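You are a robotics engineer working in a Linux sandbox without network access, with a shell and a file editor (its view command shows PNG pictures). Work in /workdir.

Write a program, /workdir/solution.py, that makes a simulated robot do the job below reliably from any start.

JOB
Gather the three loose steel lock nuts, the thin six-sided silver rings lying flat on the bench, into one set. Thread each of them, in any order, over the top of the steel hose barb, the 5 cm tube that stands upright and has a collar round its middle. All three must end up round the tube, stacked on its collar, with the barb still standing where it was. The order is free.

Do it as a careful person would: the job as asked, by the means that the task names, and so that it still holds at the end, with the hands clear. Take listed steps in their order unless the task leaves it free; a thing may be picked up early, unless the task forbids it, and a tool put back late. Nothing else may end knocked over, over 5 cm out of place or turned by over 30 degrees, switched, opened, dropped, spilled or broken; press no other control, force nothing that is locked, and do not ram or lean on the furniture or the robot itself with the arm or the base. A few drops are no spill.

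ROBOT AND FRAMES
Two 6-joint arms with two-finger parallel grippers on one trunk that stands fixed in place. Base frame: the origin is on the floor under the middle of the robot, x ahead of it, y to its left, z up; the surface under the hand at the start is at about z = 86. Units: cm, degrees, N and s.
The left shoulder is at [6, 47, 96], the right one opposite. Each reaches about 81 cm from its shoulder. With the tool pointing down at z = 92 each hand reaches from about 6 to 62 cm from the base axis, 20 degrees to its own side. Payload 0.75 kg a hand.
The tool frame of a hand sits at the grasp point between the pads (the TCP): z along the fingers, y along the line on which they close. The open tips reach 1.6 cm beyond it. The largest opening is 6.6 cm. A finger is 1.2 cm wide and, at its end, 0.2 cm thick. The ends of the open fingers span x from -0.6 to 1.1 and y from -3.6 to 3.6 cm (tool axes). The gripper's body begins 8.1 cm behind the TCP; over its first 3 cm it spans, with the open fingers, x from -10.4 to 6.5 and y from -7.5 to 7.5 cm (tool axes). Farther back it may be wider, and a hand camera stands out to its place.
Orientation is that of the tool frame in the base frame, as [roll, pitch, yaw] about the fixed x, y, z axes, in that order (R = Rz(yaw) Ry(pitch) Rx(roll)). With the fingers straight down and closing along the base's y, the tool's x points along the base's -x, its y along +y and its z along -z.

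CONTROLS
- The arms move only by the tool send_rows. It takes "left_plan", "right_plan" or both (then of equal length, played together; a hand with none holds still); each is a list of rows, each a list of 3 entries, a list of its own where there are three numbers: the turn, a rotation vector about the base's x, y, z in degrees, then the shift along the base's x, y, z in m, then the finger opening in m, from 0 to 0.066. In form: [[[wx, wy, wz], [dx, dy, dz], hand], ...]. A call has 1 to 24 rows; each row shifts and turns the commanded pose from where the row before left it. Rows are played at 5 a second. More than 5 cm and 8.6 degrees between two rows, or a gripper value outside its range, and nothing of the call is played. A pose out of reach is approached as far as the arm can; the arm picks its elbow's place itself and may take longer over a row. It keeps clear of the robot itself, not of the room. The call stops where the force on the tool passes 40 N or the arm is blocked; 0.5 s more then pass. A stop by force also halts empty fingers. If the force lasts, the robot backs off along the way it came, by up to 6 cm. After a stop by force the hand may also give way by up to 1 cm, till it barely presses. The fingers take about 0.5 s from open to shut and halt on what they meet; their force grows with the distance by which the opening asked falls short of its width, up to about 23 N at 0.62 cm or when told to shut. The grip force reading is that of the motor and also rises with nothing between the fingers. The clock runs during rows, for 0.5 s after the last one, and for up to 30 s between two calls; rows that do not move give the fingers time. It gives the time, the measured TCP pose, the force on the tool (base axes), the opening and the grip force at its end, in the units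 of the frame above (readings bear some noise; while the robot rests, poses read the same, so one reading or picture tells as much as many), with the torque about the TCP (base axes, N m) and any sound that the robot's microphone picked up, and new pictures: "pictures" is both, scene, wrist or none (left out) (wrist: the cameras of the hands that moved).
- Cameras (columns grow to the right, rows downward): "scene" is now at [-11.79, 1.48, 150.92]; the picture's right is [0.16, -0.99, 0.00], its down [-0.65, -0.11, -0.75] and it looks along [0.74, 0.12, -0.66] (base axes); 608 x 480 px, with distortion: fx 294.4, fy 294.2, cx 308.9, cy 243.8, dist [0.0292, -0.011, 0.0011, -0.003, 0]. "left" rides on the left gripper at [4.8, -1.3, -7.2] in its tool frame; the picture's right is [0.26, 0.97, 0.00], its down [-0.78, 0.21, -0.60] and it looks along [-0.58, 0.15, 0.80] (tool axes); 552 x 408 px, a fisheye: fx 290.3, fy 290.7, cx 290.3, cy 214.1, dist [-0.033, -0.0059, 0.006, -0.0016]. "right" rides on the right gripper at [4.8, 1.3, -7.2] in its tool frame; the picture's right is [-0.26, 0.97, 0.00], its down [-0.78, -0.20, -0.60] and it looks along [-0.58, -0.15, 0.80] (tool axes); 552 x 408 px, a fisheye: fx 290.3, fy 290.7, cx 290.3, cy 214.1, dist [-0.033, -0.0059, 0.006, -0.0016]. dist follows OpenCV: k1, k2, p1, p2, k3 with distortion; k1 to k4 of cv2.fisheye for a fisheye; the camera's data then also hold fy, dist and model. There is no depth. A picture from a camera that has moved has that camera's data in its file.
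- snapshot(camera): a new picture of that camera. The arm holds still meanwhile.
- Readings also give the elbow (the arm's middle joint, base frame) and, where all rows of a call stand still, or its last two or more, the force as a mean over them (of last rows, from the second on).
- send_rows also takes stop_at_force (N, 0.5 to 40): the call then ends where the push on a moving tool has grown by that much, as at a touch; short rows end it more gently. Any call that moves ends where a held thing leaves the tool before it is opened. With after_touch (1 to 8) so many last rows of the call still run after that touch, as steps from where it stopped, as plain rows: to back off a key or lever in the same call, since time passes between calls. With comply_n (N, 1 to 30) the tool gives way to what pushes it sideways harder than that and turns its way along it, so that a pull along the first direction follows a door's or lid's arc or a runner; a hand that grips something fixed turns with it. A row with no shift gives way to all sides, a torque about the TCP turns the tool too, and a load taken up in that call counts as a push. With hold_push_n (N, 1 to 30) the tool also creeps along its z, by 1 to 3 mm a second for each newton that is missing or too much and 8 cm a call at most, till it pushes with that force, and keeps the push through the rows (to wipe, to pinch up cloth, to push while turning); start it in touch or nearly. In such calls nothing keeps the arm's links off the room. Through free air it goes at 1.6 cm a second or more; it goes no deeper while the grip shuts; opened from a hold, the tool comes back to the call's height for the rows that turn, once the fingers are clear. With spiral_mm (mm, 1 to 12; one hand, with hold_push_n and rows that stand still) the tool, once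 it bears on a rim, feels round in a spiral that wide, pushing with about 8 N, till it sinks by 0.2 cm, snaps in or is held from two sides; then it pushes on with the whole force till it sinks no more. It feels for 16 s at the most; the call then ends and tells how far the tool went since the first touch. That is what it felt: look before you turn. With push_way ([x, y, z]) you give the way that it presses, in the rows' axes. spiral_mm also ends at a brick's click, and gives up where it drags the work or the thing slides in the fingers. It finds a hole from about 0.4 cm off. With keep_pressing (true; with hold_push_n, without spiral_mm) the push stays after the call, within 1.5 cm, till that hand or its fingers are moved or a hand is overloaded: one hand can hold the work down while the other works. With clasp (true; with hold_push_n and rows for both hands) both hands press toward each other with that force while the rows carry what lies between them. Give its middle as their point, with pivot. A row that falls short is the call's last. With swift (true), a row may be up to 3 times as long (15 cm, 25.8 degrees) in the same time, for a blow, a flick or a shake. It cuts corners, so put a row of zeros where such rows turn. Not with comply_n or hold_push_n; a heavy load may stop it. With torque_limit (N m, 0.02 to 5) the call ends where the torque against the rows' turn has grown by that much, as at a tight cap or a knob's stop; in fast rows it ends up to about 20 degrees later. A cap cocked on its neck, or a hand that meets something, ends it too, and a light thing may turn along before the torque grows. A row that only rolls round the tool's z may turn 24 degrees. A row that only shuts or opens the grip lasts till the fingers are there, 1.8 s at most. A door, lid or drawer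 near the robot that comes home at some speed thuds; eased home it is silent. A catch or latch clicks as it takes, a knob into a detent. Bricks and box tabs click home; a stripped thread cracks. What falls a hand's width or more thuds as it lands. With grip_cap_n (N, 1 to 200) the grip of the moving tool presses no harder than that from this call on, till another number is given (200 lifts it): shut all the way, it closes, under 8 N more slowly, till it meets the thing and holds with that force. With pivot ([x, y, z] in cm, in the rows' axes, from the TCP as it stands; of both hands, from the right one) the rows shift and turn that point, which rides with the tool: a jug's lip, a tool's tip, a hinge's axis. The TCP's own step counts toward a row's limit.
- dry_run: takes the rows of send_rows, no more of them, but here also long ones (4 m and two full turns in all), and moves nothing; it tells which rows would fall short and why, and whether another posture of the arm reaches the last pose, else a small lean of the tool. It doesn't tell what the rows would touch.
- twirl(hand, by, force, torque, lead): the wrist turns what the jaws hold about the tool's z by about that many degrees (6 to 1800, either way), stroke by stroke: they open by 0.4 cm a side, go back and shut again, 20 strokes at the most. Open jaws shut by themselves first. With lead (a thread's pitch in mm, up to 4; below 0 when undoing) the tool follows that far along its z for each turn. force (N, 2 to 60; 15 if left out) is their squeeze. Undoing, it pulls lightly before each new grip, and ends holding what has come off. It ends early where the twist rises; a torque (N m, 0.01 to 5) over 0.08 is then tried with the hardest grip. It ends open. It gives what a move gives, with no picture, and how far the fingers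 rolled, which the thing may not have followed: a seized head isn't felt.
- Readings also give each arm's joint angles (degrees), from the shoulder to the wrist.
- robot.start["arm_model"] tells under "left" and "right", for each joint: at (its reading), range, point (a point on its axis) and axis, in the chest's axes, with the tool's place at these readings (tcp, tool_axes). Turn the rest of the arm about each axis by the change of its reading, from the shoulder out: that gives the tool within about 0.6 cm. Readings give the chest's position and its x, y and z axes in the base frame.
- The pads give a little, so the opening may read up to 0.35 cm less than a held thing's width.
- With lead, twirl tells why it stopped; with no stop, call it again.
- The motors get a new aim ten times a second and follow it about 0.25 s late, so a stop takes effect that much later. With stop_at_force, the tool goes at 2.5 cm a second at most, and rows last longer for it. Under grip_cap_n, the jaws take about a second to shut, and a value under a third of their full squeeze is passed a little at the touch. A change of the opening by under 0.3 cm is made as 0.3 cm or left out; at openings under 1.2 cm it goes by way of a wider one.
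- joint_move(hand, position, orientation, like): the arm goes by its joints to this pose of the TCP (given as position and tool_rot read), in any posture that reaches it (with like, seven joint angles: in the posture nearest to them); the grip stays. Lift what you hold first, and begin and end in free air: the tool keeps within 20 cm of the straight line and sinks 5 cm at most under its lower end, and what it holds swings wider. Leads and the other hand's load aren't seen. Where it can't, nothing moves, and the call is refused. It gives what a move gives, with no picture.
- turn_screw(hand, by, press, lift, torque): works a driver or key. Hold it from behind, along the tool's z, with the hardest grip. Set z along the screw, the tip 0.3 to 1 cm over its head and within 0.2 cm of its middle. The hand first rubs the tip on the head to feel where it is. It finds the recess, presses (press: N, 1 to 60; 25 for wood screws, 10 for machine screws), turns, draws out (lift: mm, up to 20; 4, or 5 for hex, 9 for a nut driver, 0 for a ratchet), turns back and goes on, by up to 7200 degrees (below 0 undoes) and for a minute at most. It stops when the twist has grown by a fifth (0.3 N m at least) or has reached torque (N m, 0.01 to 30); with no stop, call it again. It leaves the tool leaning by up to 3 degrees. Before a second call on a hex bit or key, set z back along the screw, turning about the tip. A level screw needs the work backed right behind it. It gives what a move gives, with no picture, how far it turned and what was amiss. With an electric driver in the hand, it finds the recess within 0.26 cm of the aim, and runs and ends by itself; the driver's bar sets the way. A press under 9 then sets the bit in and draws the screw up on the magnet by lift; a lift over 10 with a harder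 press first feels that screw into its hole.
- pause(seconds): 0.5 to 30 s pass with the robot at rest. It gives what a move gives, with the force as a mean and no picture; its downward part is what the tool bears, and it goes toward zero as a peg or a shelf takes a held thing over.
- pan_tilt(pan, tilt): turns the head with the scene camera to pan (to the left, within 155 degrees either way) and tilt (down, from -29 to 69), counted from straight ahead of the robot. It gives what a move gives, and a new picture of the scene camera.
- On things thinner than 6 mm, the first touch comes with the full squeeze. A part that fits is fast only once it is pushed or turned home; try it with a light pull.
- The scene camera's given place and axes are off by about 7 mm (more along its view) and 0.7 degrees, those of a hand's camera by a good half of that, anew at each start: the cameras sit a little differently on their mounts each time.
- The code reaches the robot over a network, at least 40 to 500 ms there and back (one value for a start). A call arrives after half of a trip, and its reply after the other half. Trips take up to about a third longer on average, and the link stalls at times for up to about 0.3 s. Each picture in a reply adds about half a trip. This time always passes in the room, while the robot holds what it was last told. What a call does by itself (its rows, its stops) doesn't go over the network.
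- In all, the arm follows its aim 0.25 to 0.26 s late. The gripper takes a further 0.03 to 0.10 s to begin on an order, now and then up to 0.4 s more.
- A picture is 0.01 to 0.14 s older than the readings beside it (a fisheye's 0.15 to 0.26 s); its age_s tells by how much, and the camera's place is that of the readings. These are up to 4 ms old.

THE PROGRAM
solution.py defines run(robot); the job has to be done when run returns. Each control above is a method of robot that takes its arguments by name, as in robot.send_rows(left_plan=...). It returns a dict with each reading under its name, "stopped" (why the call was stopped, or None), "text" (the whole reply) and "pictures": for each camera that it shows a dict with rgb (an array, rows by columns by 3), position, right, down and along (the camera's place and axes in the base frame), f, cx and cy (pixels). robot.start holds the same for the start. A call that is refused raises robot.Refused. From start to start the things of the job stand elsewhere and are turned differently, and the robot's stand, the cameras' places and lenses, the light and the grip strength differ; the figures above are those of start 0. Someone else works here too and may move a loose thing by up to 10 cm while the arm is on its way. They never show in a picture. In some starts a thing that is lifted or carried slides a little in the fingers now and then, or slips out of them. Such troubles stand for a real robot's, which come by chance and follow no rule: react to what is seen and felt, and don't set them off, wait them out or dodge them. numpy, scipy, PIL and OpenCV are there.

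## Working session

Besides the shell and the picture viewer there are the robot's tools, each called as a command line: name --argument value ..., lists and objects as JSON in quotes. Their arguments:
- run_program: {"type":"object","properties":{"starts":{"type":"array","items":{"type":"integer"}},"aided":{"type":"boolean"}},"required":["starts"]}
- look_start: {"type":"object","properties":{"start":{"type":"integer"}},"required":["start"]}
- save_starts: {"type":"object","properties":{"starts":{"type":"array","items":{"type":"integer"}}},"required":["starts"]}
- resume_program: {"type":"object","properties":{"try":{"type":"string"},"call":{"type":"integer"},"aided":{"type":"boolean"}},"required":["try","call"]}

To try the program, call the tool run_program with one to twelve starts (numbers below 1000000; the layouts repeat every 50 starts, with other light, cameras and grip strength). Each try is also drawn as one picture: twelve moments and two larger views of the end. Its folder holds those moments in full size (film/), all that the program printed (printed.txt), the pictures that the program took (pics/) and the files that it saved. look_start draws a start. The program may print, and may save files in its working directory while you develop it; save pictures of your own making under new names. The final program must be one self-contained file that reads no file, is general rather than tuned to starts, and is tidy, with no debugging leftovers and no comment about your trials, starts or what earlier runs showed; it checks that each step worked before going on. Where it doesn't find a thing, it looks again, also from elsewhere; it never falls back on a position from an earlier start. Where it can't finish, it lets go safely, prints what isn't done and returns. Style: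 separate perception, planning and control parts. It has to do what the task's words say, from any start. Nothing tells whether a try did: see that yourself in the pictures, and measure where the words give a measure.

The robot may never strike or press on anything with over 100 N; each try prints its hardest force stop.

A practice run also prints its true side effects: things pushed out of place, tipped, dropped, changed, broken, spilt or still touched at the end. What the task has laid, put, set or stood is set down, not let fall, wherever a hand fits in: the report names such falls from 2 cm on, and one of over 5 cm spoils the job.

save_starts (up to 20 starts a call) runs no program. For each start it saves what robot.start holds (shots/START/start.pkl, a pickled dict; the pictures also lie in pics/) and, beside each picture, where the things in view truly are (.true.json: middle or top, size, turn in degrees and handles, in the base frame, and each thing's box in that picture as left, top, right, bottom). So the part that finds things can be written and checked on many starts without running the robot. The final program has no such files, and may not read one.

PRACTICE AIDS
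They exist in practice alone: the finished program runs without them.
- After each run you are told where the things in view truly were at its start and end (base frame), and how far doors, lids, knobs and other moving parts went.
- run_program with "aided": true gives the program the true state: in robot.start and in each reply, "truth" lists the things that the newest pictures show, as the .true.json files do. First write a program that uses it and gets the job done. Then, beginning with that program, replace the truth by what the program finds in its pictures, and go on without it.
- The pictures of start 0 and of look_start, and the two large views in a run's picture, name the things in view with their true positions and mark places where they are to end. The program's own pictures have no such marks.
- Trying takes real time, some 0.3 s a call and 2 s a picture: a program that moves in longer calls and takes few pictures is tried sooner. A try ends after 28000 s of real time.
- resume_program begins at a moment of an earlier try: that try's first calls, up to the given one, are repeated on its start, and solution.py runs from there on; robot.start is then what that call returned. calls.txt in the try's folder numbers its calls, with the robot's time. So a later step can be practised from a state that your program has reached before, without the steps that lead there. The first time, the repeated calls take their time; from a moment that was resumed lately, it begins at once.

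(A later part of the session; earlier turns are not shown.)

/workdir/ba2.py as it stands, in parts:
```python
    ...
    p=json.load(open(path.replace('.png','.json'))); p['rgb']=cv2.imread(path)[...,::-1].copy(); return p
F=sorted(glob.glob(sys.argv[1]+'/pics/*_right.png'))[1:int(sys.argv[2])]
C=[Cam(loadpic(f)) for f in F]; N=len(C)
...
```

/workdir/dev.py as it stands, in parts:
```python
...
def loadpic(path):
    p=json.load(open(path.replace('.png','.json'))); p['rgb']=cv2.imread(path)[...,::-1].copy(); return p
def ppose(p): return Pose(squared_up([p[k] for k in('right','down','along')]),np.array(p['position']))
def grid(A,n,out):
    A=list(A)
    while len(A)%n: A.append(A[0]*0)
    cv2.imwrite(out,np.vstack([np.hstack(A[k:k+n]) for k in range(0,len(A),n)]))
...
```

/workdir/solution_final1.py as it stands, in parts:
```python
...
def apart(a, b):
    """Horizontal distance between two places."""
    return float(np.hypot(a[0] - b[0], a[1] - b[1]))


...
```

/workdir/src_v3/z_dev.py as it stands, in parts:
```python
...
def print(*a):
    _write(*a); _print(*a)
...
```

run_program --starts '[40,41,42,43,44,45,46,47,48,49]' --aided false

```text
start 40: the program ran to its end; ended at 312 s after 162 calls; force stops 0; side effects: none; picture: runs/023_start40/film.png
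truly, at the start (base frame, cm): steel hose barb middle [33.2, 1.4, 88.6], turned 31.0 degrees; steel lock nut middle [32.6, -5.8, 86.2], turned -32.0 degrees; steel lock nut middle [23.6, -8.8, 86.2], turned 164.0 degrees; bronze bush middle [53.3, -4.0, 86.5], turned -90.0 degrees; blue plastic cradle middle [54.4, -6.6, 86.4], turned -113.0 degrees; brass nozzle middle [54.8, -29.1, 87.1], turned 164.0 degrees; green tray for passed parts middle [52.5, -32.5, 87.1], turned -90.0 degrees; white flanged bearing middle [55.9, -2.1, 86.4], turned -90.0 degrees; brass fork contact middle [57.5, 1.8, 86.6], turned -166.0 degrees; threaded brass nipple middle [57.1, -7.7, 86.9], turned 178.0 degrees; brass nozzle middle [54.8, -32.4, 87.1], turned -42.0 degrees; nickel pipe union middle [58.8, -0.4, 86.7], turned 173.0 degrees; white plastic roller middle [57.4, -4.7, 86.5], turned -68.0 degrees; brass nozzle middle [54.7, -34.9, 87.1], turned 90.0 degrees; brass nozzle middle [60.6, -8.4, 86.7], turned -171.0 degrees; threaded nickel sleeve middle [60.3, -4.8, 86.7], turned -174.0 degrees
truly, at the end (base frame, cm): steel lock nut middle [33.2, 1.4, 89.4], turned 27.0 degrees; steel hose barb middle [33.2, 1.4, 88.6], turned 31.0 degrees; steel lock nut middle [33.2, 1.5, 89.0], turned -33.0 degrees; steel lock nut middle [33.2, 1.5, 88.6], turned 144.0 degrees; green tray for passed parts middle [52.5, -32.5, 87.1], turned -90.0 degrees; sponge middle [40.0, 58.0, 87.6]; brass nozzle middle [54.7, -34.9, 87.1], turned 90.0 degrees; brass nozzle middle [54.8, -32.4, 87.1], turned -42.0 degrees; brass nozzle middle [54.8, -29.1, 87.1], turned 164.0 degrees; threaded brass nipple middle [52.6, 52.1, 87.3], turned 46.0 degrees; parts scale middle [57.5, 31.5, 86.9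], turned -90.0 degrees; steel tray for unwashed parts middle [54.5, 51.5, 86.9], turned -90.0 degrees; pen middle [59.2, -47.5, 86.5], turned -86.0 degrees; ink pad middle [50.0, -64.0, 86.7], turned -90.0 degrees; threaded brass nipple middle [57.0, 55.0, 87.3], turned 82.0 degrees; red tray for rejects middle [65.5, -32.5, 87.1], turned -90.0 degrees
truly, parts that move: lid of the ink pad turns from 0 (shut) to 180 (open) degrees: 180 at the start, 180 to 180 on the way, 180 at the end; parts scale tare button slides from 0 (shut) to 2 (open) mm: -0 at the start, -0 to -0 on the way, -0 at the end
All three nuts are on the barb.

start 41: the program ran to its end; ended at 369 s after 173 calls; force stops 0; side effects: none; picture: runs/023_start41/film.png
truly, at the start (base frame, cm): steel lock nut middle [21.6, 9.3, 86.2], turned 104.0 degrees; steel hose barb middle [28.6, 13.1, 88.6], turned 126.0 degrees; steel lock nut middle [31.7, -16.3, 86.2], turned 62.0 degrees; steel lock nut middle [21.1, 12.8, 86.2], turned 80.0 degrees; bronze bush middle [53.3, 1.0, 86.5], turned -90.0 degrees; blue plastic cradle middle [54.4, -1.6, 86.4], turned -113.0 degrees; threaded brass nipple middle [57.1, -2.7, 86.9], turned 178.0 degrees; white flanged bearing middle [55.9, 2.9, 86.4], turned -90.0 degrees; white plastic roller middle [57.4, 0.3, 86.5], turned -68.0 degrees; brass nozzle middle [60.6, -3.4, 86.7], turned -171.0 degrees; nickel pipe union middle [58.8, 4.6, 86.7], turned 173.0 degrees; brass fork contact middle [57.5, 6.8, 86.6], turned -166.0 degrees; threaded nickel sleeve middle [60.3, 0.2, 86.7], turned -174.0 degrees; brass nozzle middle [54.8, -24.1, 87.1], turned 164.0 degrees; parts scale tare button middle [48.9, 31.0, 87.9],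 slid to -0.0 (shut 0.0, open 0.2); green tray for passed parts middle [52.5, -27.5, 87.1], turned -90.0 degrees
truly, at the end (base frame, cm): steel lock nut middle [28.7, 13.1, 88.6], turned 88.0 degrees; steel hose barb middle [28.6, 13.1, 88.6], turned 126.0 degrees; steel lock nut middle [28.6, 13.0, 89.4], turned 83.0 degrees; steel lock nut middle [28.6, 13.2, 89.0], turned 79.0 degrees; parts scale tare button middle [48.9, 31.0, 87.9], slid to -0.0 (shut 0.0, open 0.2); green tray for passed parts middle [52.5, -27.5, 87.1], turned -90.0 degrees; brass nozzle middle [54.7, -29.9, 87.1], turned 90.0 degrees; brass nozzle middle [54.8, -27.4, 87.1], turned -42.0 degrees; brass nozzle middle [54.8, -24.1, 87.1], turned 164.0 degrees; bronze bush middle [52.1, 52.5, 86.9], turned -136.0 degrees; parts scale middle [57.5, 36.5, 86.9], turned -90.0 degrees; ink pad middle [50.0, -59.0, 86.7], turned -90.0 degrees; pen middle [59.2, -42.5, 86.5], turned -86.0 degrees; threaded brass nipple middle [52.7, 57.0, 87.3], turned 46.0 degrees; steel tray for unwashed parts middle [54.5, 56.5, 86.9], turned -90.0 degrees; bronze bush middle [52.5, 59.5, 86.9], turned -99.0 degrees
truly, parts that move: parts scale tare button slides from 0 (shut) to 2 (open) mm: -0 at the start, -0 to -0 on the way, -0 at the end
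Trying again: no nut lies where one was expected.
All three nuts are on the barb.

start 42: the program ran to its end; ended at 455 s after 249 calls; force stops 0; side effects: none; picture: runs/023_start42/film.png
truly, at the start (base frame, cm): steel lock nut middle [45.4, 24.5, 86.2], turned 109.0 degrees; steel hose barb middle [44.9, 11.5, 88.6], turned 151.0 degrees; steel lock nut middle [45.5, 0.2, 86.2], turned -46.0 degrees; steel lock nut middle [39.2, 21.8, 86.2], turned -38.0 degrees; parts scale tare button middle [53.9, 31.0, 87.9], slid to -0.0 (shut 0.0, open 0.2); bronze bush middle [58.3, 1.0, 86.5], turned -90.0 degrees; blue plastic cradle middle [59.4, -1.6, 86.4], turned -113.0 degrees; white flanged bearing middle [60.9, 2.9, 86.4], turned -90.0 degrees; threaded brass nipple middle [62.1, -2.7, 86.9], turned 178.0 degrees; white plastic roller middle [62.4, 0.3, 86.5], turned -68.0 degrees; bronze bush middle [57.1, 52.5, 86.9], turned -136.0 degrees; parts scale middle [62.5, 36.5, 86.9], turned -90.0 degrees; brass fork contact middle [62.5, 6.8, 86.6], turned -166.0 degrees; nickel pipe union middle [63.8, 4.6, 86.7], turned 173.0 degrees; sponge middle [45.0, 63.0, 87.6]; threaded nickel sleeve middle [65.3, 0.2, 86.7], turned -174.0 degrees
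truly, at the end (base frame, cm): steel lock nut middle [44.9, 11.5, 89.4], turned 112.0 degrees; steel hose barb middle [44.9, 11.5, 88.6], turned 152.0 degrees; steel lock nut middle [44.9, 11.6, 89.0], turned -7.0 degrees; parts scale tare button middle [53.9, 31.0, 87.9], slid to -0.0 (shut 0.0, open 0.2); sponge middle [45.0, 63.0, 87.6]; green tray for passed parts middle [57.5, -27.5, 87.1], turned -90.0 degrees; brass nozzle middle [59.7, -29.9, 87.1], turned 90.0 degrees; brass nozzle middle [59.8, -27.4, 87.1], turned -42.0 degrees; parts scale middle [62.5, 36.5, 86.9], turned -90.0 degrees; brass nozzle middle [59.8, -24.1, 87.1], turned 164.0 degrees; ink pad middle [55.0, -59.0, 86.7], turned -90.0 degrees; threaded brass nipple middle [57.7, 57.0, 87.3], turned 46.0 degrees; pen middle [64.2, -42.5, 86.5], turned -86.0 degrees; steel tray for unwashed parts middle [59.5, 56.5, 86.9], turned -90.0 degrees; vice jaw middle [25.9, -80.0, 93.0], slid to 0.0 (shut 0.0, open 8.0)
truly, parts that move: parts scale tare button slides from 0 (shut) to 2 (open) mm: -0 at the start, -0 to -0 on the way, -0 at the end; degreaser spray trigger turns from 0 (shut) to 20 (open) degrees: -0 at the start, -0 to -0 on the way, -0 at the end; vice jaw slides from 0 (shut) to 80 (open) mm: 0 at the start, 0 to 0 on the way, 0 at the end
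Trying again: the left arm was stopped: stopped in row 6 (left hand): the held thing left the tool; the commanded pose is now the measured one.
Trying again: no nut lies where one was expected.
Trying again: the left arm was stopped: stopped in row 6 (left hand): the held thing left the tool; the commanded pose is now the measured one.
All three nuts are on the barb.

start 43: the program ran to its end; ended at 311 s after 163 calls; force stops 0; side effects: none; picture: runs/023_start43/film.png
truly, at the start (base frame, cm): steel lock nut middle [29.6, 6.3, 86.2], turned -17.0 degrees; steel hose barb middle [31.4, -9.2, 88.6], turned -165.0 degrees; steel lock nut middle [28.1, -8.6, 86.2], turned 69.0 degrees; steel lock nut middle [34.4, 7.5, 86.2], turned -18.0 degrees; parts scale tare button middle [53.9, 31.0, 87.9], slid to -0.0 (shut 0.0, open 0.2); bronze bush middle [58.3, 1.0, 86.5], turned -90.0 degrees; brass fork contact middle [62.5, 6.8, 86.6], turned -166.0 degrees; blue plastic cradle middle [59.4, -1.6, 86.4], turned -113.0 degrees; nickel pipe union middle [63.8, 4.6, 86.7], turned 173.0 degrees; white plastic roller middle [62.4, 0.3, 86.5], turned -68.0 degrees; threaded brass nipple middle [62.1, -2.7, 86.9], turned 178.0 degrees; threaded nickel sleeve middle [65.3, 0.2, 86.7], turned -174.0 degrees; parts scale middle [62.5, 36.5, 86.9], turned -90.0 degrees; green tray for passed parts middle [57.5, -27.5, 87.1], turned -90.0 degrees; brass nozzle middle [59.8, -24.1, 87.1], turned 164.0 degrees; knurled brass screw middle [68.5, 5.8, 86.5], turned -168.0 degrees
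truly, at the end (base frame, cm): steel lock nut middle [31.4, -9.1, 88.6], turned 40.0 degrees; steel hose barb middle [31.4, -9.2, 88.6], turned -165.0 degrees; steel lock nut middle [31.4, -9.2, 89.4], turned 100.0 degrees; steel lock nut middle [31.5, -9.2, 89.0], turned -21.0 degrees; sponge middle [45.0, 63.0, 87.6]; green tray for passed parts middle [57.5, -27.5, 87.1], turned -90.0 degrees; brass nozzle middle [59.7, -29.9, 87.1], turned 90.0 degrees; brass nozzle middle [59.8, -27.4, 87.1], turned -42.0 degrees; brass nozzle middle [59.8, -24.1, 87.1], turned 164.0 degrees; parts scale middle [62.5, 36.5, 86.9], turned -90.0 degrees; ink pad middle [55.0, -59.0, 86.7], turned -90.0 degrees; steel tray for unwashed parts middle [59.5, 56.5, 86.9], turned -90.0 degrees; pen middle [64.2, -42.5, 86.5], turned -86.0 degrees
truly, parts that move: parts scale tare button slides from 0 (shut) to 2 (open) mm: -0 at the start, -0 to -0 on the way, -0 at the end
Trying again: no nut lies where one was expected.
All three nuts are on the barb.

start 44: the program ran to its end; ended at 305 s after 157 calls; force stops 0; side effects: none; picture: runs/023_start44/film.png
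truly, at the start (base frame, cm): steel lock nut middle [27.8, 14.8, 86.2], turned -120.0 degrees; steel hose barb middle [28.7, -1.6, 88.6], turned 40.0 degrees; steel lock nut middle [21.5, -11.4, 86.2], turned 106.0 degrees; steel lock nut middle [32.6, 5.1, 86.2], turned -12.0 degrees; blue plastic cradle middle [54.4, -1.6, 86.4], turned -113.0 degrees; brass nozzle middle [54.8, -24.1, 87.1], turned 164.0 degrees; green tray for passed parts middle [52.5, -27.5, 87.1], turned -90.0 degrees; threaded brass nipple middle [57.1, -2.7, 86.9], turned 178.0 degrees; white flanged bearing middle [55.9, 2.9, 86.4], turned -90.0 degrees; brass fork contact middle [57.5, 6.8, 86.6], turned -166.0 degrees; brass nozzle middle [54.8, -27.4, 87.1], turned -42.0 degrees; white plastic roller middle [57.4, 0.3, 86.5], turned -68.0 degrees; nickel pipe union middle [58.8, 4.6, 86.7], turned 173.0 degrees; brass nozzle middle [54.7, -29.9, 87.1], turned 90.0 degrees; brass nozzle middle [60.6, -3.4, 86.7], turned -171.0 degrees; threaded nickel sleeve middle [60.3, 0.2, 86.7], turned -174.0 degrees
truly, at the end (base frame, cm): steel lock nut middle [28.7, -1.6, 88.6], turned -138.0 degrees; steel hose barb middle [28.7, -1.6, 88.6], turned 40.0 degrees; steel lock nut middle [28.7, -1.6, 89.4], turned 86.0 degrees; steel lock nut middle [28.8, -1.6, 89.0], turned -20.0 degrees; green tray for passed parts middle [52.5, -27.5, 87.1], turned -90.0 degrees; brass nozzle middle [54.7, -29.9, 87.1], turned 90.0 degrees; brass nozzle middle [54.8, -27.4, 87.1], turned -42.0 degrees; sponge middle [40.0, 63.0, 87.6]; brass nozzle middle [54.8, -24.1, 87.1], turned 164.0 degrees; parts scale middle [57.5, 36.5, 86.9], turned -90.0 degrees; ink pad middle [50.0, -59.0, 86.7], turned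 -90.0 degrees; pen middle [59.2, -42.5, 86.5], turned -86.0 degrees; steel tray for unwashed parts middle [54.5, 56.5, 86.9], turned -90.0 degrees; lid of the ink pad middle [57.3, -59.0, 86.4], turned to 180.0 degrees (shut 0.0, open 180.0); red tray for rejects middle [65.5, -27.5, 87.1], turned -90.0 degrees; batch card middle [66.2, -43.0, 86.0], turned -86.0 degrees
truly, parts that move: lid of the ink pad turns from 0 (shut) to 180 (open) degrees: 180 at the start, 180 to 180 on the way, 180 at the end; parts scale tare button slides from 0 (shut) to 2 (open) mm: -0 at the start, -0 to -0 on the way, -0 at the end
All three nuts are on the barb.

start 45: the program ran to its end; ended at 331 s after 151 calls; force stops 0; side effects: none; picture: runs/023_start45/film.png
truly, at the start (base frame, cm): steel lock nut middle [31.0, 13.7, 86.2], turned -4.0 degrees; steel hose barb middle [41.9, 2.2, 88.6], turned -71.0 degrees; steel lock nut middle [28.2, -9.1, 86.2], turned 65.0 degrees; steel lock nut middle [38.9, 12.2, 86.2], turned 85.0 degrees; parts scale tare button middle [48.9, 31.0, 87.9], slid to -0.0 (shut 0.0, open 0.2); blue plastic cradle middle [54.4, -1.6, 86.4], turned -113.0 degrees; brass fork contact middle [57.5, 6.8, 86.6], turned -166.0 degrees; brass nozzle middle [54.8, -24.1, 87.1], turned 164.0 degrees; threaded brass nipple middle [57.1, -2.7, 86.9], turned 178.0 degrees; green tray for passed parts middle [52.5, -27.5, 87.1], turned -90.0 degrees; parts scale middle [57.5, 36.5, 86.9], turned -90.0 degrees; nickel pipe union middle [58.8, 4.6, 86.7], turned 173.0 degrees; white plastic roller middle [57.4, 0.3, 86.5], turned -68.0 degrees; brass nozzle middle [54.8, -27.4, 87.1], turned -42.0 degrees; brass nozzle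 middle [60.6, -3.4, 86.7], turned -171.0 degrees; brass nozzle middle [54.7, -29.9, 87.1], turned 90.0 degrees
truly, at the end (base frame, cm): steel lock nut middle [41.9, 2.2, 88.6], turned 44.0 degrees; steel hose barb middle [41.9, 2.2, 88.6], turned -71.0 degrees; steel lock nut middle [41.9, 2.2, 89.4], turned 69.0 degrees; steel lock nut middle [41.9, 2.3, 89.0], turned 104.0 degrees; parts scale tare button middle [48.9, 31.0, 87.9], slid to -0.0 (shut 0.0, open 0.2); green tray for passed parts middle [52.5, -27.5, 87.1], turned -90.0 degrees; brass nozzle middle [54.7, -29.9, 87.1], turned 90.0 degrees; sponge middle [40.0, 63.0, 87.6]; brass nozzle middle [54.8, -27.4, 87.1], turned -42.0 degrees; bronze bush middle [52.1, 52.5, 86.9], turned -136.0 degrees; parts scale middle [57.5, 36.5, 86.9], turned -90.0 degrees; brass nozzle middle [54.8, -24.1, 87.1], turned 164.0 degrees; ink pad middle [50.0, -59.0, 86.7], turned -90.0 degrees; threaded brass nipple middle [52.6, 57.1, 87.3], turned 46.0 degrees; pen middle [59.2, -42.5, 86.5], turned -86.0 degrees; steel tray for unwashed parts middle [54.5, 56.5, 86.9], turned -90.0 degrees
truly, parts that move: parts scale tare button slides from 0 (shut) to 2 (open) mm: -0 at the start, -0 to -0 on the way, -0 at the end
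All three nuts are on the barb.

start 46: the program ran to its end; ended at 412 s after 220 calls; force stops 0; side effects: none; picture: runs/023_start46/film.png
truly, at the start (base frame, cm): steel lock nut middle [33.2, 20.3, 86.2], turned -144.0 degrees; steel hose barb middle [33.1, -13.7, 88.6], turned 12.0 degrees; steel lock nut middle [25.1, -13.7, 86.2], turned -169.0 degrees; steel lock nut middle [31.0, 6.5, 86.2], turned 11.0 degrees; green tray for passed parts middle [52.5, -27.5, 87.1], turned -90.0 degrees; brass nozzle middle [54.8, -24.1, 87.1], turned 164.0 degrees; brass nozzle middle [54.8, -27.4, 87.1], turned -42.0 degrees; brass nozzle middle [54.7, -29.9, 87.1], turned 90.0 degrees; bronze bush middle [53.3, 1.0, 86.5], turned -90.0 degrees; blue plastic cradle middle [54.4, -1.6, 86.4], turned -113.0 degrees; threaded brass nipple middle [57.1, -2.7, 86.9], turned 178.0 degrees; white flanged bearing middle [55.9, 2.9, 86.4], turned -90.0 degrees; parts scale tare button middle [48.9, 31.0, 87.9], slid to -0.0 (shut 0.0, open 0.2); brass fork contact middle [57.5, 6.8, 86.6], turned -166.0 degrees; white plastic roller middle [57.4, 0.3, 86.5], turned -68.0 degrees; nickel pipe union middle [58.8, 4.6, 86.7], turned 173.0 degrees
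truly, at the end (base frame, cm): steel lock nut middle [33.1, -13.7, 89.4], turned -154.0 degrees; steel hose barb middle [33.1, -13.7, 88.6], turned 12.0 degrees; steel lock nut middle [33.1, -13.8, 88.6], turned -174.0 degrees; steel lock nut middle [33.1, -13.8, 89.0], turned -24.0 degrees; green tray for passed parts middle [52.5, -27.5, 87.1], turned -90.0 degrees; brass nozzle middle [54.7, -29.9, 87.1], turned 90.0 degrees; sponge middle [40.0, 63.0, 87.6]; brass nozzle middle [54.8, -27.4, 87.1], turned -42.0 degrees; brass nozzle middle [54.8, -24.1, 87.1], turned 164.0 degrees; parts scale middle [57.5, 36.5, 86.9], turned -90.0 degrees; ink pad middle [50.0, -59.0, 86.7], turned -90.0 degrees; pen middle [59.2, -42.5, 86.5], turned -86.0 degrees; steel tray for unwashed parts middle [54.5, 56.5, 86.9], turned -90.0 degrees; lid of the ink pad middle [57.3, -59.0, 86.4], turned to 180.0 degrees (shut 0.0, open 180.0); red tray for rejects middle [65.5, -27.5, 87.1], turned -90.0 degrees; batch card middle [66.2, -43.0, 86.0], turned -86.0 degrees
truly, parts that move: parts scale tare button slides from 0 (shut) to 2 (open) mm: -0 at the start, -0 to -0 on the way, -0 at the end; lid of the ink pad turns from 0 (shut) to 180 (open) degrees: 180 at the start, 180 to 180 on the way, 180 at the end
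Trying again: no nut lies where one was expected.
All three nuts are on the barb.

start 47: the program ran to its end; ended at 298 s after 155 calls; force stops 0; side effects: none; picture: runs/023_start47/film.png
truly, at the start (base frame, cm): steel lock nut middle [36.4, 0.1, 86.2], turned -86.0 degrees; steel hose barb middle [23.2, 2.2, 88.6], turned 31.0 degrees; steel lock nut middle [42.8, -19.3, 86.2], turned 128.0 degrees; steel lock nut middle [21.0, 13.5, 86.2], turned 153.0 degrees; blue plastic cradle middle [54.4, -6.6, 86.4], turned -113.0 degrees; threaded brass nipple middle [57.1, -7.7, 86.9], turned 178.0 degrees; brass nozzle middle [54.8, -29.1, 87.1], turned 164.0 degrees; white plastic roller middle [57.4, -4.7, 86.5], turned -68.0 degrees; green tray for passed parts middle [52.5, -32.5, 87.1], turned -90.0 degrees; parts scale tare button middle [48.9, 26.0, 87.9], slid to -0.0 (shut 0.0, open 0.2); brass nozzle middle [54.8, -32.4, 87.1], turned -42.0 degrees; brass nozzle middle [60.6, -8.4, 86.7], turned -171.0 degrees; threaded nickel sleeve middle [60.3, -4.8, 86.7], turned -174.0 degrees; nickel pipe union middle [58.8, -0.4, 86.7], turned 173.0 degrees; brass fork contact middle [57.5, 1.8, 86.6], turned -166.0 degrees; brass nozzle middle [54.7, -34.9, 87.1], turned 90.0 degrees
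truly, at the end (base frame, cm): steel lock nut middle [23.1, 2.2, 89.0], turned -93.0 degrees; steel hose barb middle [23.2, 2.2, 88.6], turned 31.0 degrees; steel lock nut middle [23.2, 2.1, 89.4], turned 156.0 degrees; steel lock nut middle [23.2, 2.3, 88.6], turned 145.0 degrees; sponge middle [40.0, 58.0, 87.6]; green tray for passed parts middle [52.5, -32.5, 87.1], turned -90.0 degrees; brass nozzle middle [54.7, -34.9, 87.1], turned 90.0 degrees; brass nozzle middle [54.8, -32.4, 87.1], turned -42.0 degrees; brass nozzle middle [54.8, -29.1, 87.1], turned 164.0 degrees; threaded brass nipple middle [52.6, 52.1, 87.3], turned 46.0 degrees; bronze bush middle [52.5, 54.5, 86.9], turned -99.0 degrees; parts scale middle [57.5, 31.5, 86.9], turned -90.0 degrees; steel tray for unwashed parts middle [54.5, 51.5, 86.9], turned -90.0 degrees; pen middle [59.2, -47.5, 86.5], turned -86.0 degrees; threaded brass nipple middle [57.0, 55.0, 87.3], turned 82.0 degrees; ink pad middle [50.0, -64.0, 86.7], turned -90.0 degrees
truly, parts that move: parts scale tare button slides from 0 (shut) to 2 (open) mm: -0 at the start, -0 to -0 on the way, -0 at the end
All three nuts are on the barb.

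start 48: the program ran to its end; ended at 370 s after 208 calls; force stops 0; side effects: none; picture: runs/023_start48/film.png
truly, at the start (base frame, cm): steel lock nut middle [45.8, 2.4, 86.2], turned -39.0 degrees; steel hose barb middle [34.2, 1.9, 88.6], turned 155.0 degrees; steel lock nut middle [39.5, -22.3, 86.2], turned -26.0 degrees; steel lock nut middle [28.9, 11.6, 86.2], turned -179.0 degrees; green tray for passed parts middle [52.5, -27.5, 87.1], turned -90.0 degrees; brass nozzle middle [54.8, -24.1, 87.1], turned 164.0 degrees; brass nozzle middle [54.8, -27.4, 87.1], turned -42.0 degrees; bronze bush middle [53.3, 1.0, 86.5], turned -90.0 degrees; brass nozzle middle [54.7, -29.9, 87.1], turned 90.0 degrees; white flanged bearing middle [55.9, 2.9, 86.4], turned -90.0 degrees; blue plastic cradle middle [54.4, -1.6, 86.4], turned -113.0 degrees; brass fork contact middle [57.5, 6.8, 86.6], turned -166.0 degrees; nickel pipe union middle [58.8, 4.6, 86.7], turned 173.0 degrees; white plastic roller middle [57.4, 0.3, 86.5], turned -68.0 degrees; parts scale tare button middle [48.9, 31.0, 87.9], slid to -0.0 (shut 0.0, open 0.2); threaded brass nipple middle [57.1, -2.7, 86.9], turned 178.0 degrees
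truly, at the end (base frame, cm): steel lock nut middle [34.2, 1.9, 89.4], turned -37.0 degrees; steel hose barb middle [34.2, 1.9, 88.6], turned 155.0 degrees; steel lock nut middle [34.1, 1.8, 89.0], turned -33.0 degrees; steel lock nut middle [34.2, 1.8, 88.6], turned -143.0 degrees; parts scale tare button middle [48.9, 31.0, 87.9], slid to -0.0 (shut 0.0, open 0.2); green tray for passed parts middle [52.5, -27.5, 87.1], turned -90.0 degrees; sponge middle [40.0, 63.0, 87.6]; brass nozzle middle [54.7, -29.9, 87.1], turned 90.0 degrees; bronze bush middle [52.1, 52.5, 86.9], turned -136.0 degrees; brass nozzle middle [54.8, -27.4, 87.1], turned -42.0 degrees; parts scale middle [57.5, 36.5, 86.9], turned -90.0 degrees; brass nozzle middle [54.8, -24.1, 87.1], turned 164.0 degrees; threaded brass nipple middle [52.7, 57.0, 87.3], turned 46.0 degrees; ink pad middle [50.0, -59.0, 86.7], turned -90.0 degrees; pen middle [59.2, -42.5, 86.5], turned -86.0 degrees; steel tray for unwashed parts middle [54.5, 56.5, 86.9], turned -90.0 degrees
truly, parts that move: parts scale tare button slides from 0 (shut) to 2 (open) mm: -0 at the start, -0 to -0 on the way, -0 at the end; lid of the ink pad turns from 0 (shut) to 180 (open) degrees: 180 at the start, 180 to 180 on the way, 180 at the end
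Trying again: the left arm was stopped: stopped in row 6 (left hand): the held thing left the tool; the commanded pose is now the measured one.
Trying again: the right arm was stopped: stopped in row 9 (right hand): the held thing left the tool; the commanded pose is now the measured one.
Trying again: no nut lies where one was expected.
All three nuts are on the barb.

start 49: the program ran to its end; ended at 427 s after 215 calls; force stops 0; side effects: none; picture: runs/023_start49/film.png
truly, at the start (base frame, cm): steel lock nut middle [41.8, 25.6, 86.2], turned 54.0 degrees; steel hose barb middle [32.3, 3.2, 88.6], turned 15.0 degrees; steel lock nut middle [38.9, -15.0, 86.2], turned 171.0 degrees; steel lock nut middle [43.0, 6.7, 86.2], turned -4.0 degrees; bronze bush middle [58.3, 6.0, 86.5], turned -90.0 degrees; blue plastic cradle middle [59.4, 3.4, 86.4], turned -113.0 degrees; green tray for passed parts middle [57.5, -22.5, 87.1], turned -90.0 degrees; brass nozzle middle [59.8, -19.1, 87.1], turned 164.0 degrees; brass nozzle middle [59.8, -22.4, 87.1], turned -42.0 degrees; threaded brass nipple middle [62.1, 2.3, 86.9], turned 178.0 degrees; brass nozzle middle [59.7, -24.9, 87.1], turned 90.0 degrees; white plastic roller middle [62.4, 5.3, 86.5], turned -68.0 degrees; white flanged bearing middle [60.9, 7.9, 86.4], turned -90.0 degrees; brass nozzle middle [65.6, 1.6, 86.7], turned -171.0 degrees; threaded nickel sleeve middle [65.3, 5.2, 86.7], turned -174.0 degrees; parts scale tare button middle [53.9, 36.0, 87.9], slid to -0.0 (shut 0.0, open 0.2)
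truly, at the end (base frame, cm): steel lock nut middle [32.5, 3.4, 89.4], turned 37.0 degrees; steel hose barb middle [32.5, 3.4, 88.6], turned 14.0 degrees; steel lock nut middle [32.4, 3.3, 89.0], turned 148.0 degrees; steel lock nut middle [32.4, 3.3, 88.6], turned -13.0 degrees; green tray for passed parts middle [57.5, -22.5, 87.1], turned -90.0 degrees; ink pad middle [55.0, -54.0, 86.7], turned -90.0 degrees; brass nozzle middle [59.7, -24.9, 87.1], turned 90.0 degrees; brass nozzle middle [59.8, -22.4, 87.1], turned -42.0 degrees; brass nozzle middle [59.8, -19.1, 87.1], turned 164.0 degrees; parts scale middle [62.5, 41.5, 86.9], turned -90.0 degrees; vice jaw middle [26.0, -75.0, 93.0], slid to 0.0 (shut 0.0, open 8.0); pen middle [64.2, -37.5, 86.5], turned -86.0 degrees; vice screw bar middle [18.5, -75.0, 90.6], turned to 0.0 degrees (shut 0.0, open 200.0); lid of the ink pad middle [62.3, -54.0, 86.4], turned to 180.0 degrees (shut 0.0, open 180.0)
truly, parts that move: parts scale tare button slides from 0 (shut) to 2 (open) mm: -0 at the start, -0 to -0 on the way, -0 at the end; vice jaw slides from 0 (shut) to 80 (open) mm: 0 at the start, 0 to 0 on the way, 0 at the end; vice screw bar turns from 0 (shut) to 200 (open) degrees: 0 at the start, 0 to 0 on the way, 0 at the end; lid of the ink pad turns from 0 (shut) to 180 (open) degrees: 180 at the start, 180 to 180 on the way, 180 at the end
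Trying again: no nut lies where one was expected.
Trying again: the right arm was stopped: stopped in row 8 (right hand): the held thing left the tool; the commanded pose is now the measured one.
Trying again: the left arm was stopped: stopped in row 18 (left hand): the held thing left the tool; the commanded pose is now the measured one.
All three nuts are on the barb.
```

View /workdir/runs/023_start42/film.png

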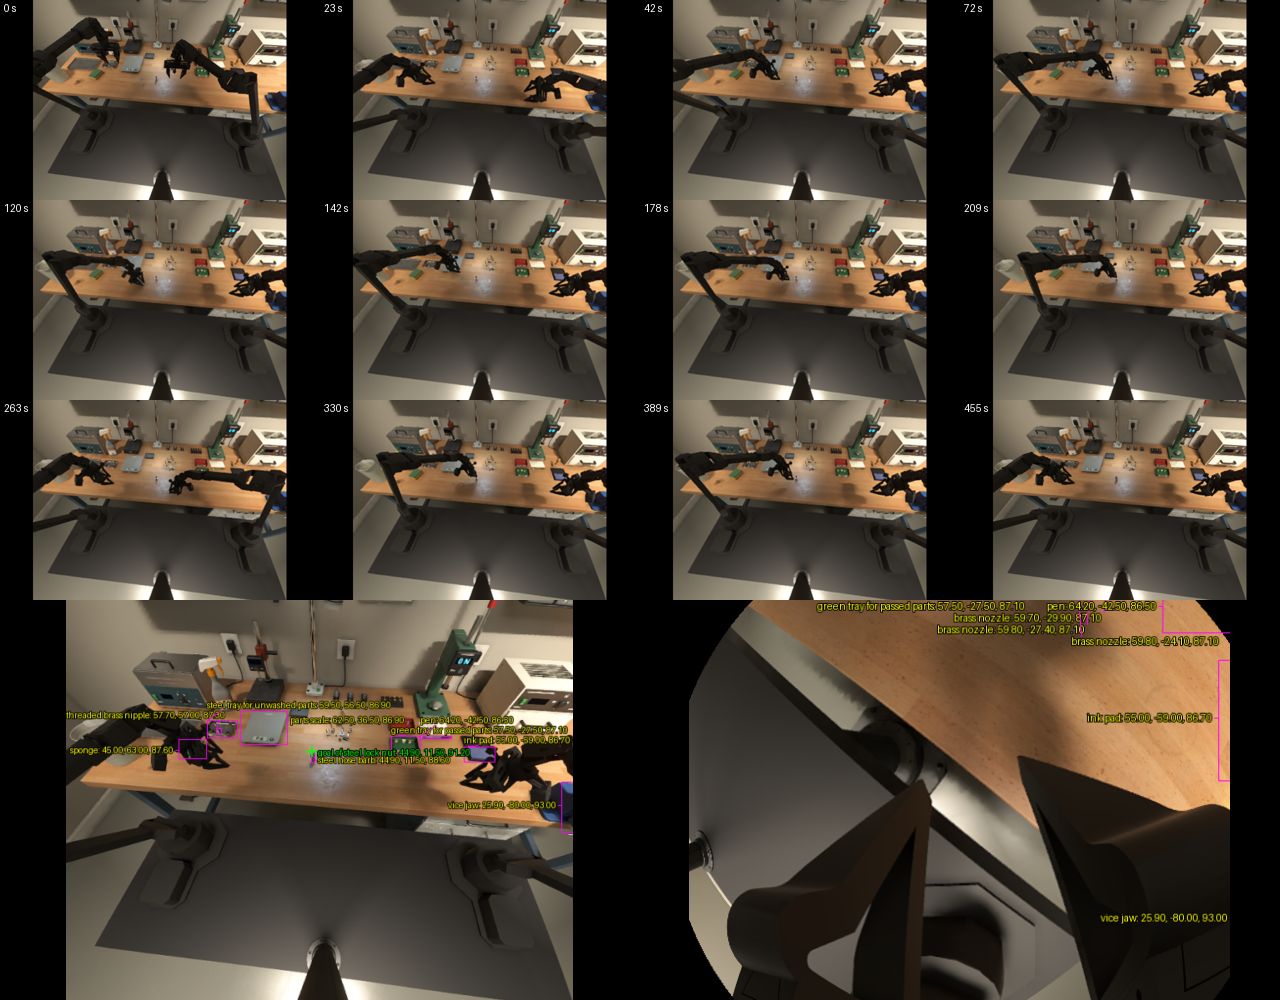

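```bash
cd /workdir && cat > t31.py <<'EOF'
from dev import *
d=sys.argv[1]+'/pics/'; barb=np.array(eval(sys.argv[2])); R=float(sys.argv[3])
fs=sorted(glob.glob(d+'*_left.png')+glob.glob(d+'*_right.png'),key=lambda f:f.split('/')[-1])
A=[]
for f in fs:
    n=int(f.split('/')[-1][:3]); p=loadpic(f)
    if n>50 and apart(p['position'],barb)<R and p['position'][2]<106:
        im=cv2.imread(f); cx=275 if 'left' in f else 305
        c=im[20:250,cx-115:cx+115]; c=(255*(c/255.)**0.7).astype(np.uint8)
        cv2.putText(c,f"{n}{f.split('_')[-1][0]} {np.round(p['position'],1)}",(2,12),0,.42,(0,255,255),1); A.append(c)
grid(A,7,sys.argv[4]); print(len(A))
EOF
python t31.py runs/023_start42 "[44.9,11.5]" 8 v/a.png; python t31.py runs/023_start49 "[32.3,3.2]" 8 v/b.png
```

```text
25
21
```

View /workdir/v/a.png

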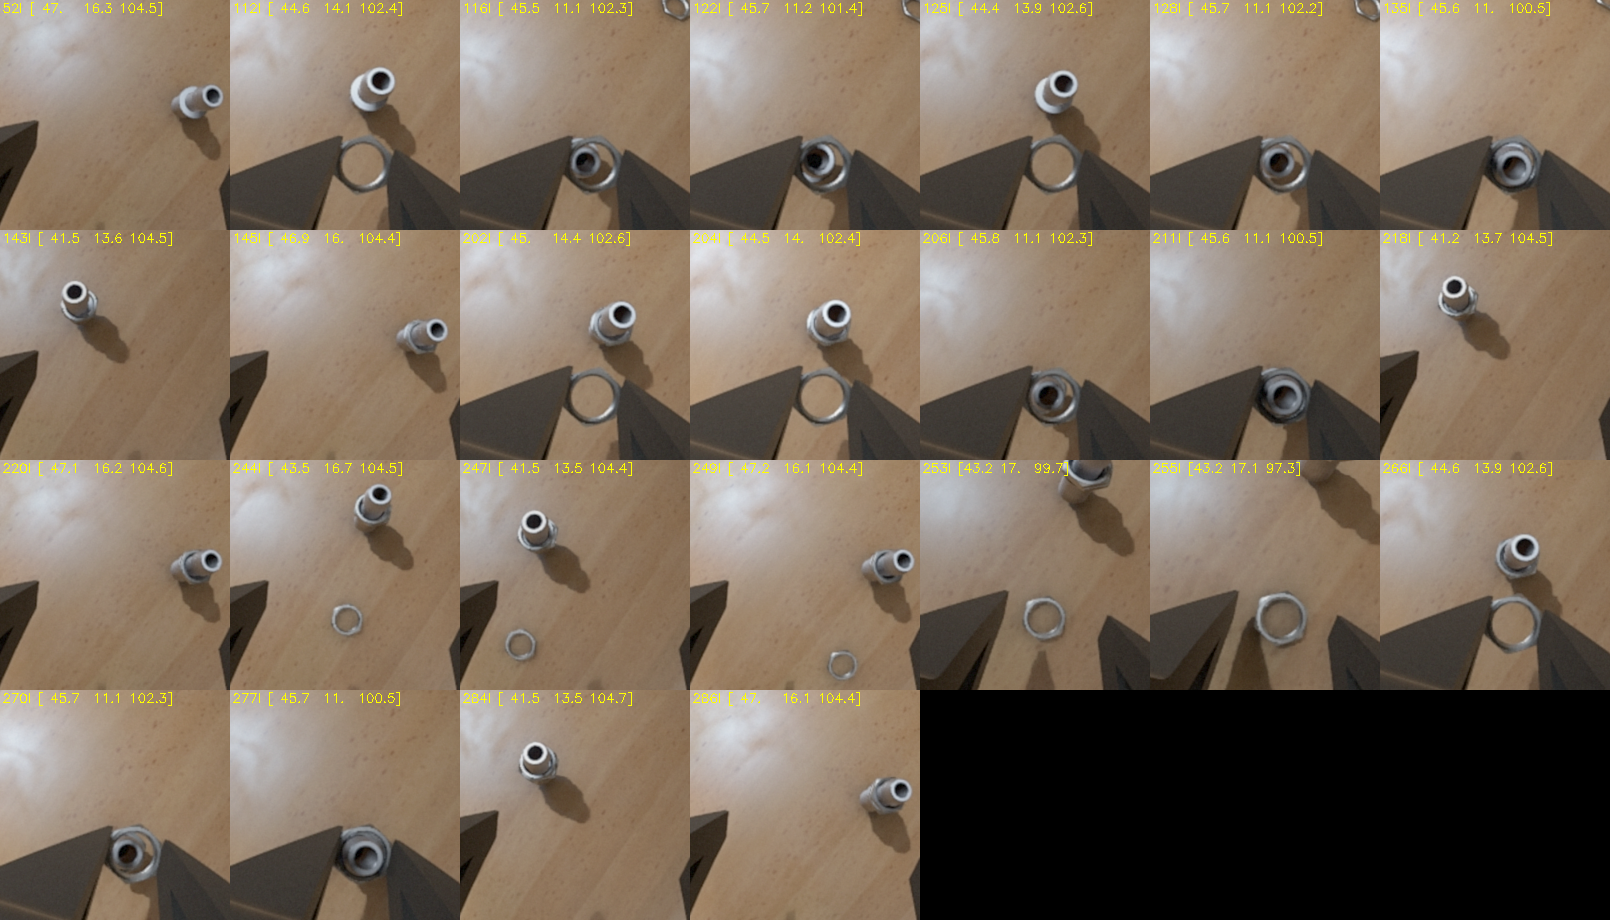

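View /workdir/v/b.png

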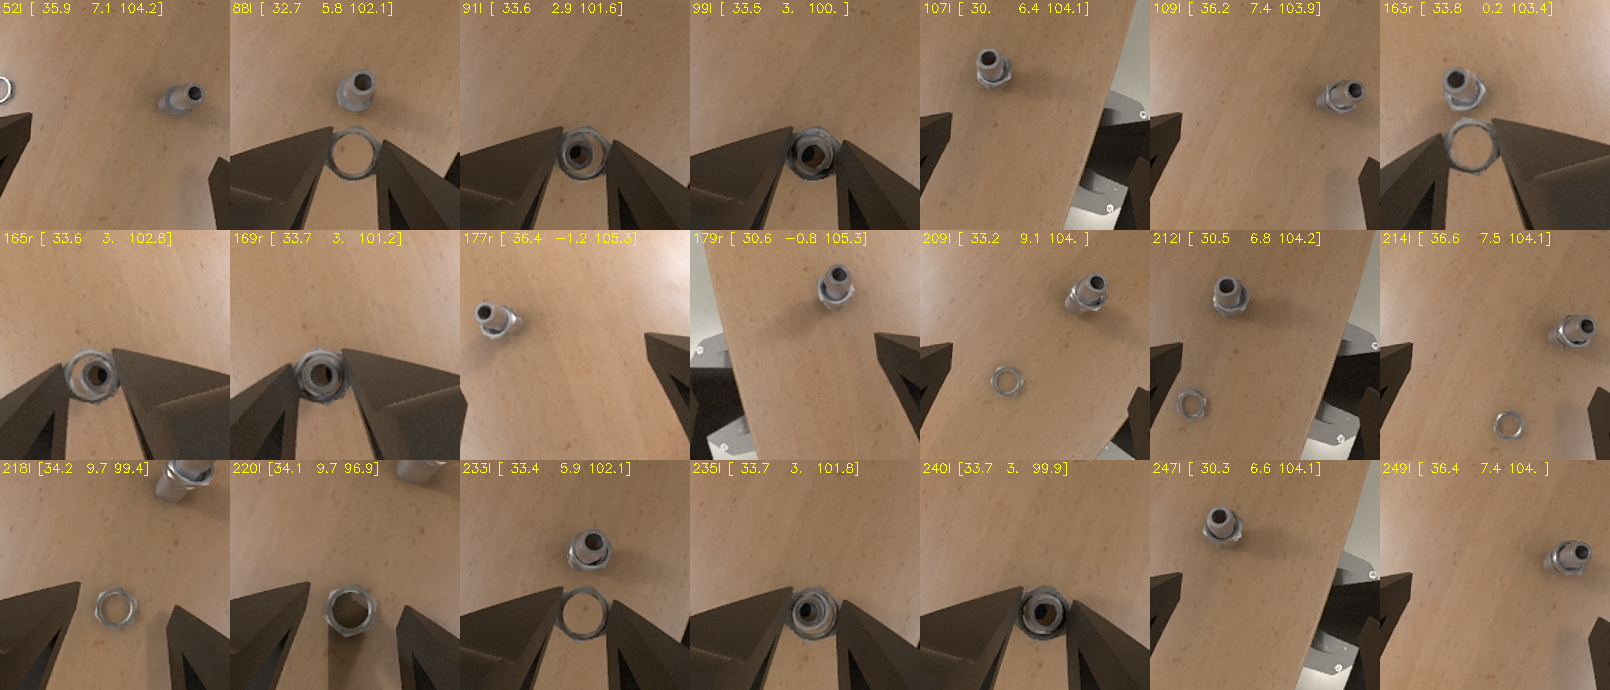

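```bash
cd /workdir && cmp solution.py runs/023_start49/solution.py && cmp solution.py runs/021_start30/solution.py && echo same && python lint.py && grep -n "#" solution.py | cut -c1-120 && grep -c "held thing left" runs/021_*/printed.txt runs/023_*/printed.txt | grep -v ":0"
```

```text
same
1340 lines
26:# A finger's end in the tool frame, and how its edges run back per cm of its length.
40:# ------------------------------------------------------------------------------------ geometry
175:# ---------------------------------------------------------------------------------- perception
564:        self.barb = None      # the middle of its top
565:        self.nuts = []        # the loose ones
566:        self.tried = []       # where nuts were tried for
567:        self.falls = []       # where nuts slipped out of the fingers
568:        self.specks = []      # where other steel things showed before anything was touched
594:# ------------------------------------------------------------------------------------ planning
832:# ------------------------------------------------------------------------------------- control
837:    # How far a joint rests short of its command after going down and after going up in angle,
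838:    # how that grows with each cm of reach, and how much of a miss is learnt for the way that
839:    # it went and for the other way.
runs/021_start32/printed.txt:1
runs/021_start35/printed.txt:1
runs/021_start39/printed.txt:1
runs/023_start42/printed.txt:2
runs/023_start48/printed.txt:2
runs/023_start49/printed.txt:2
```

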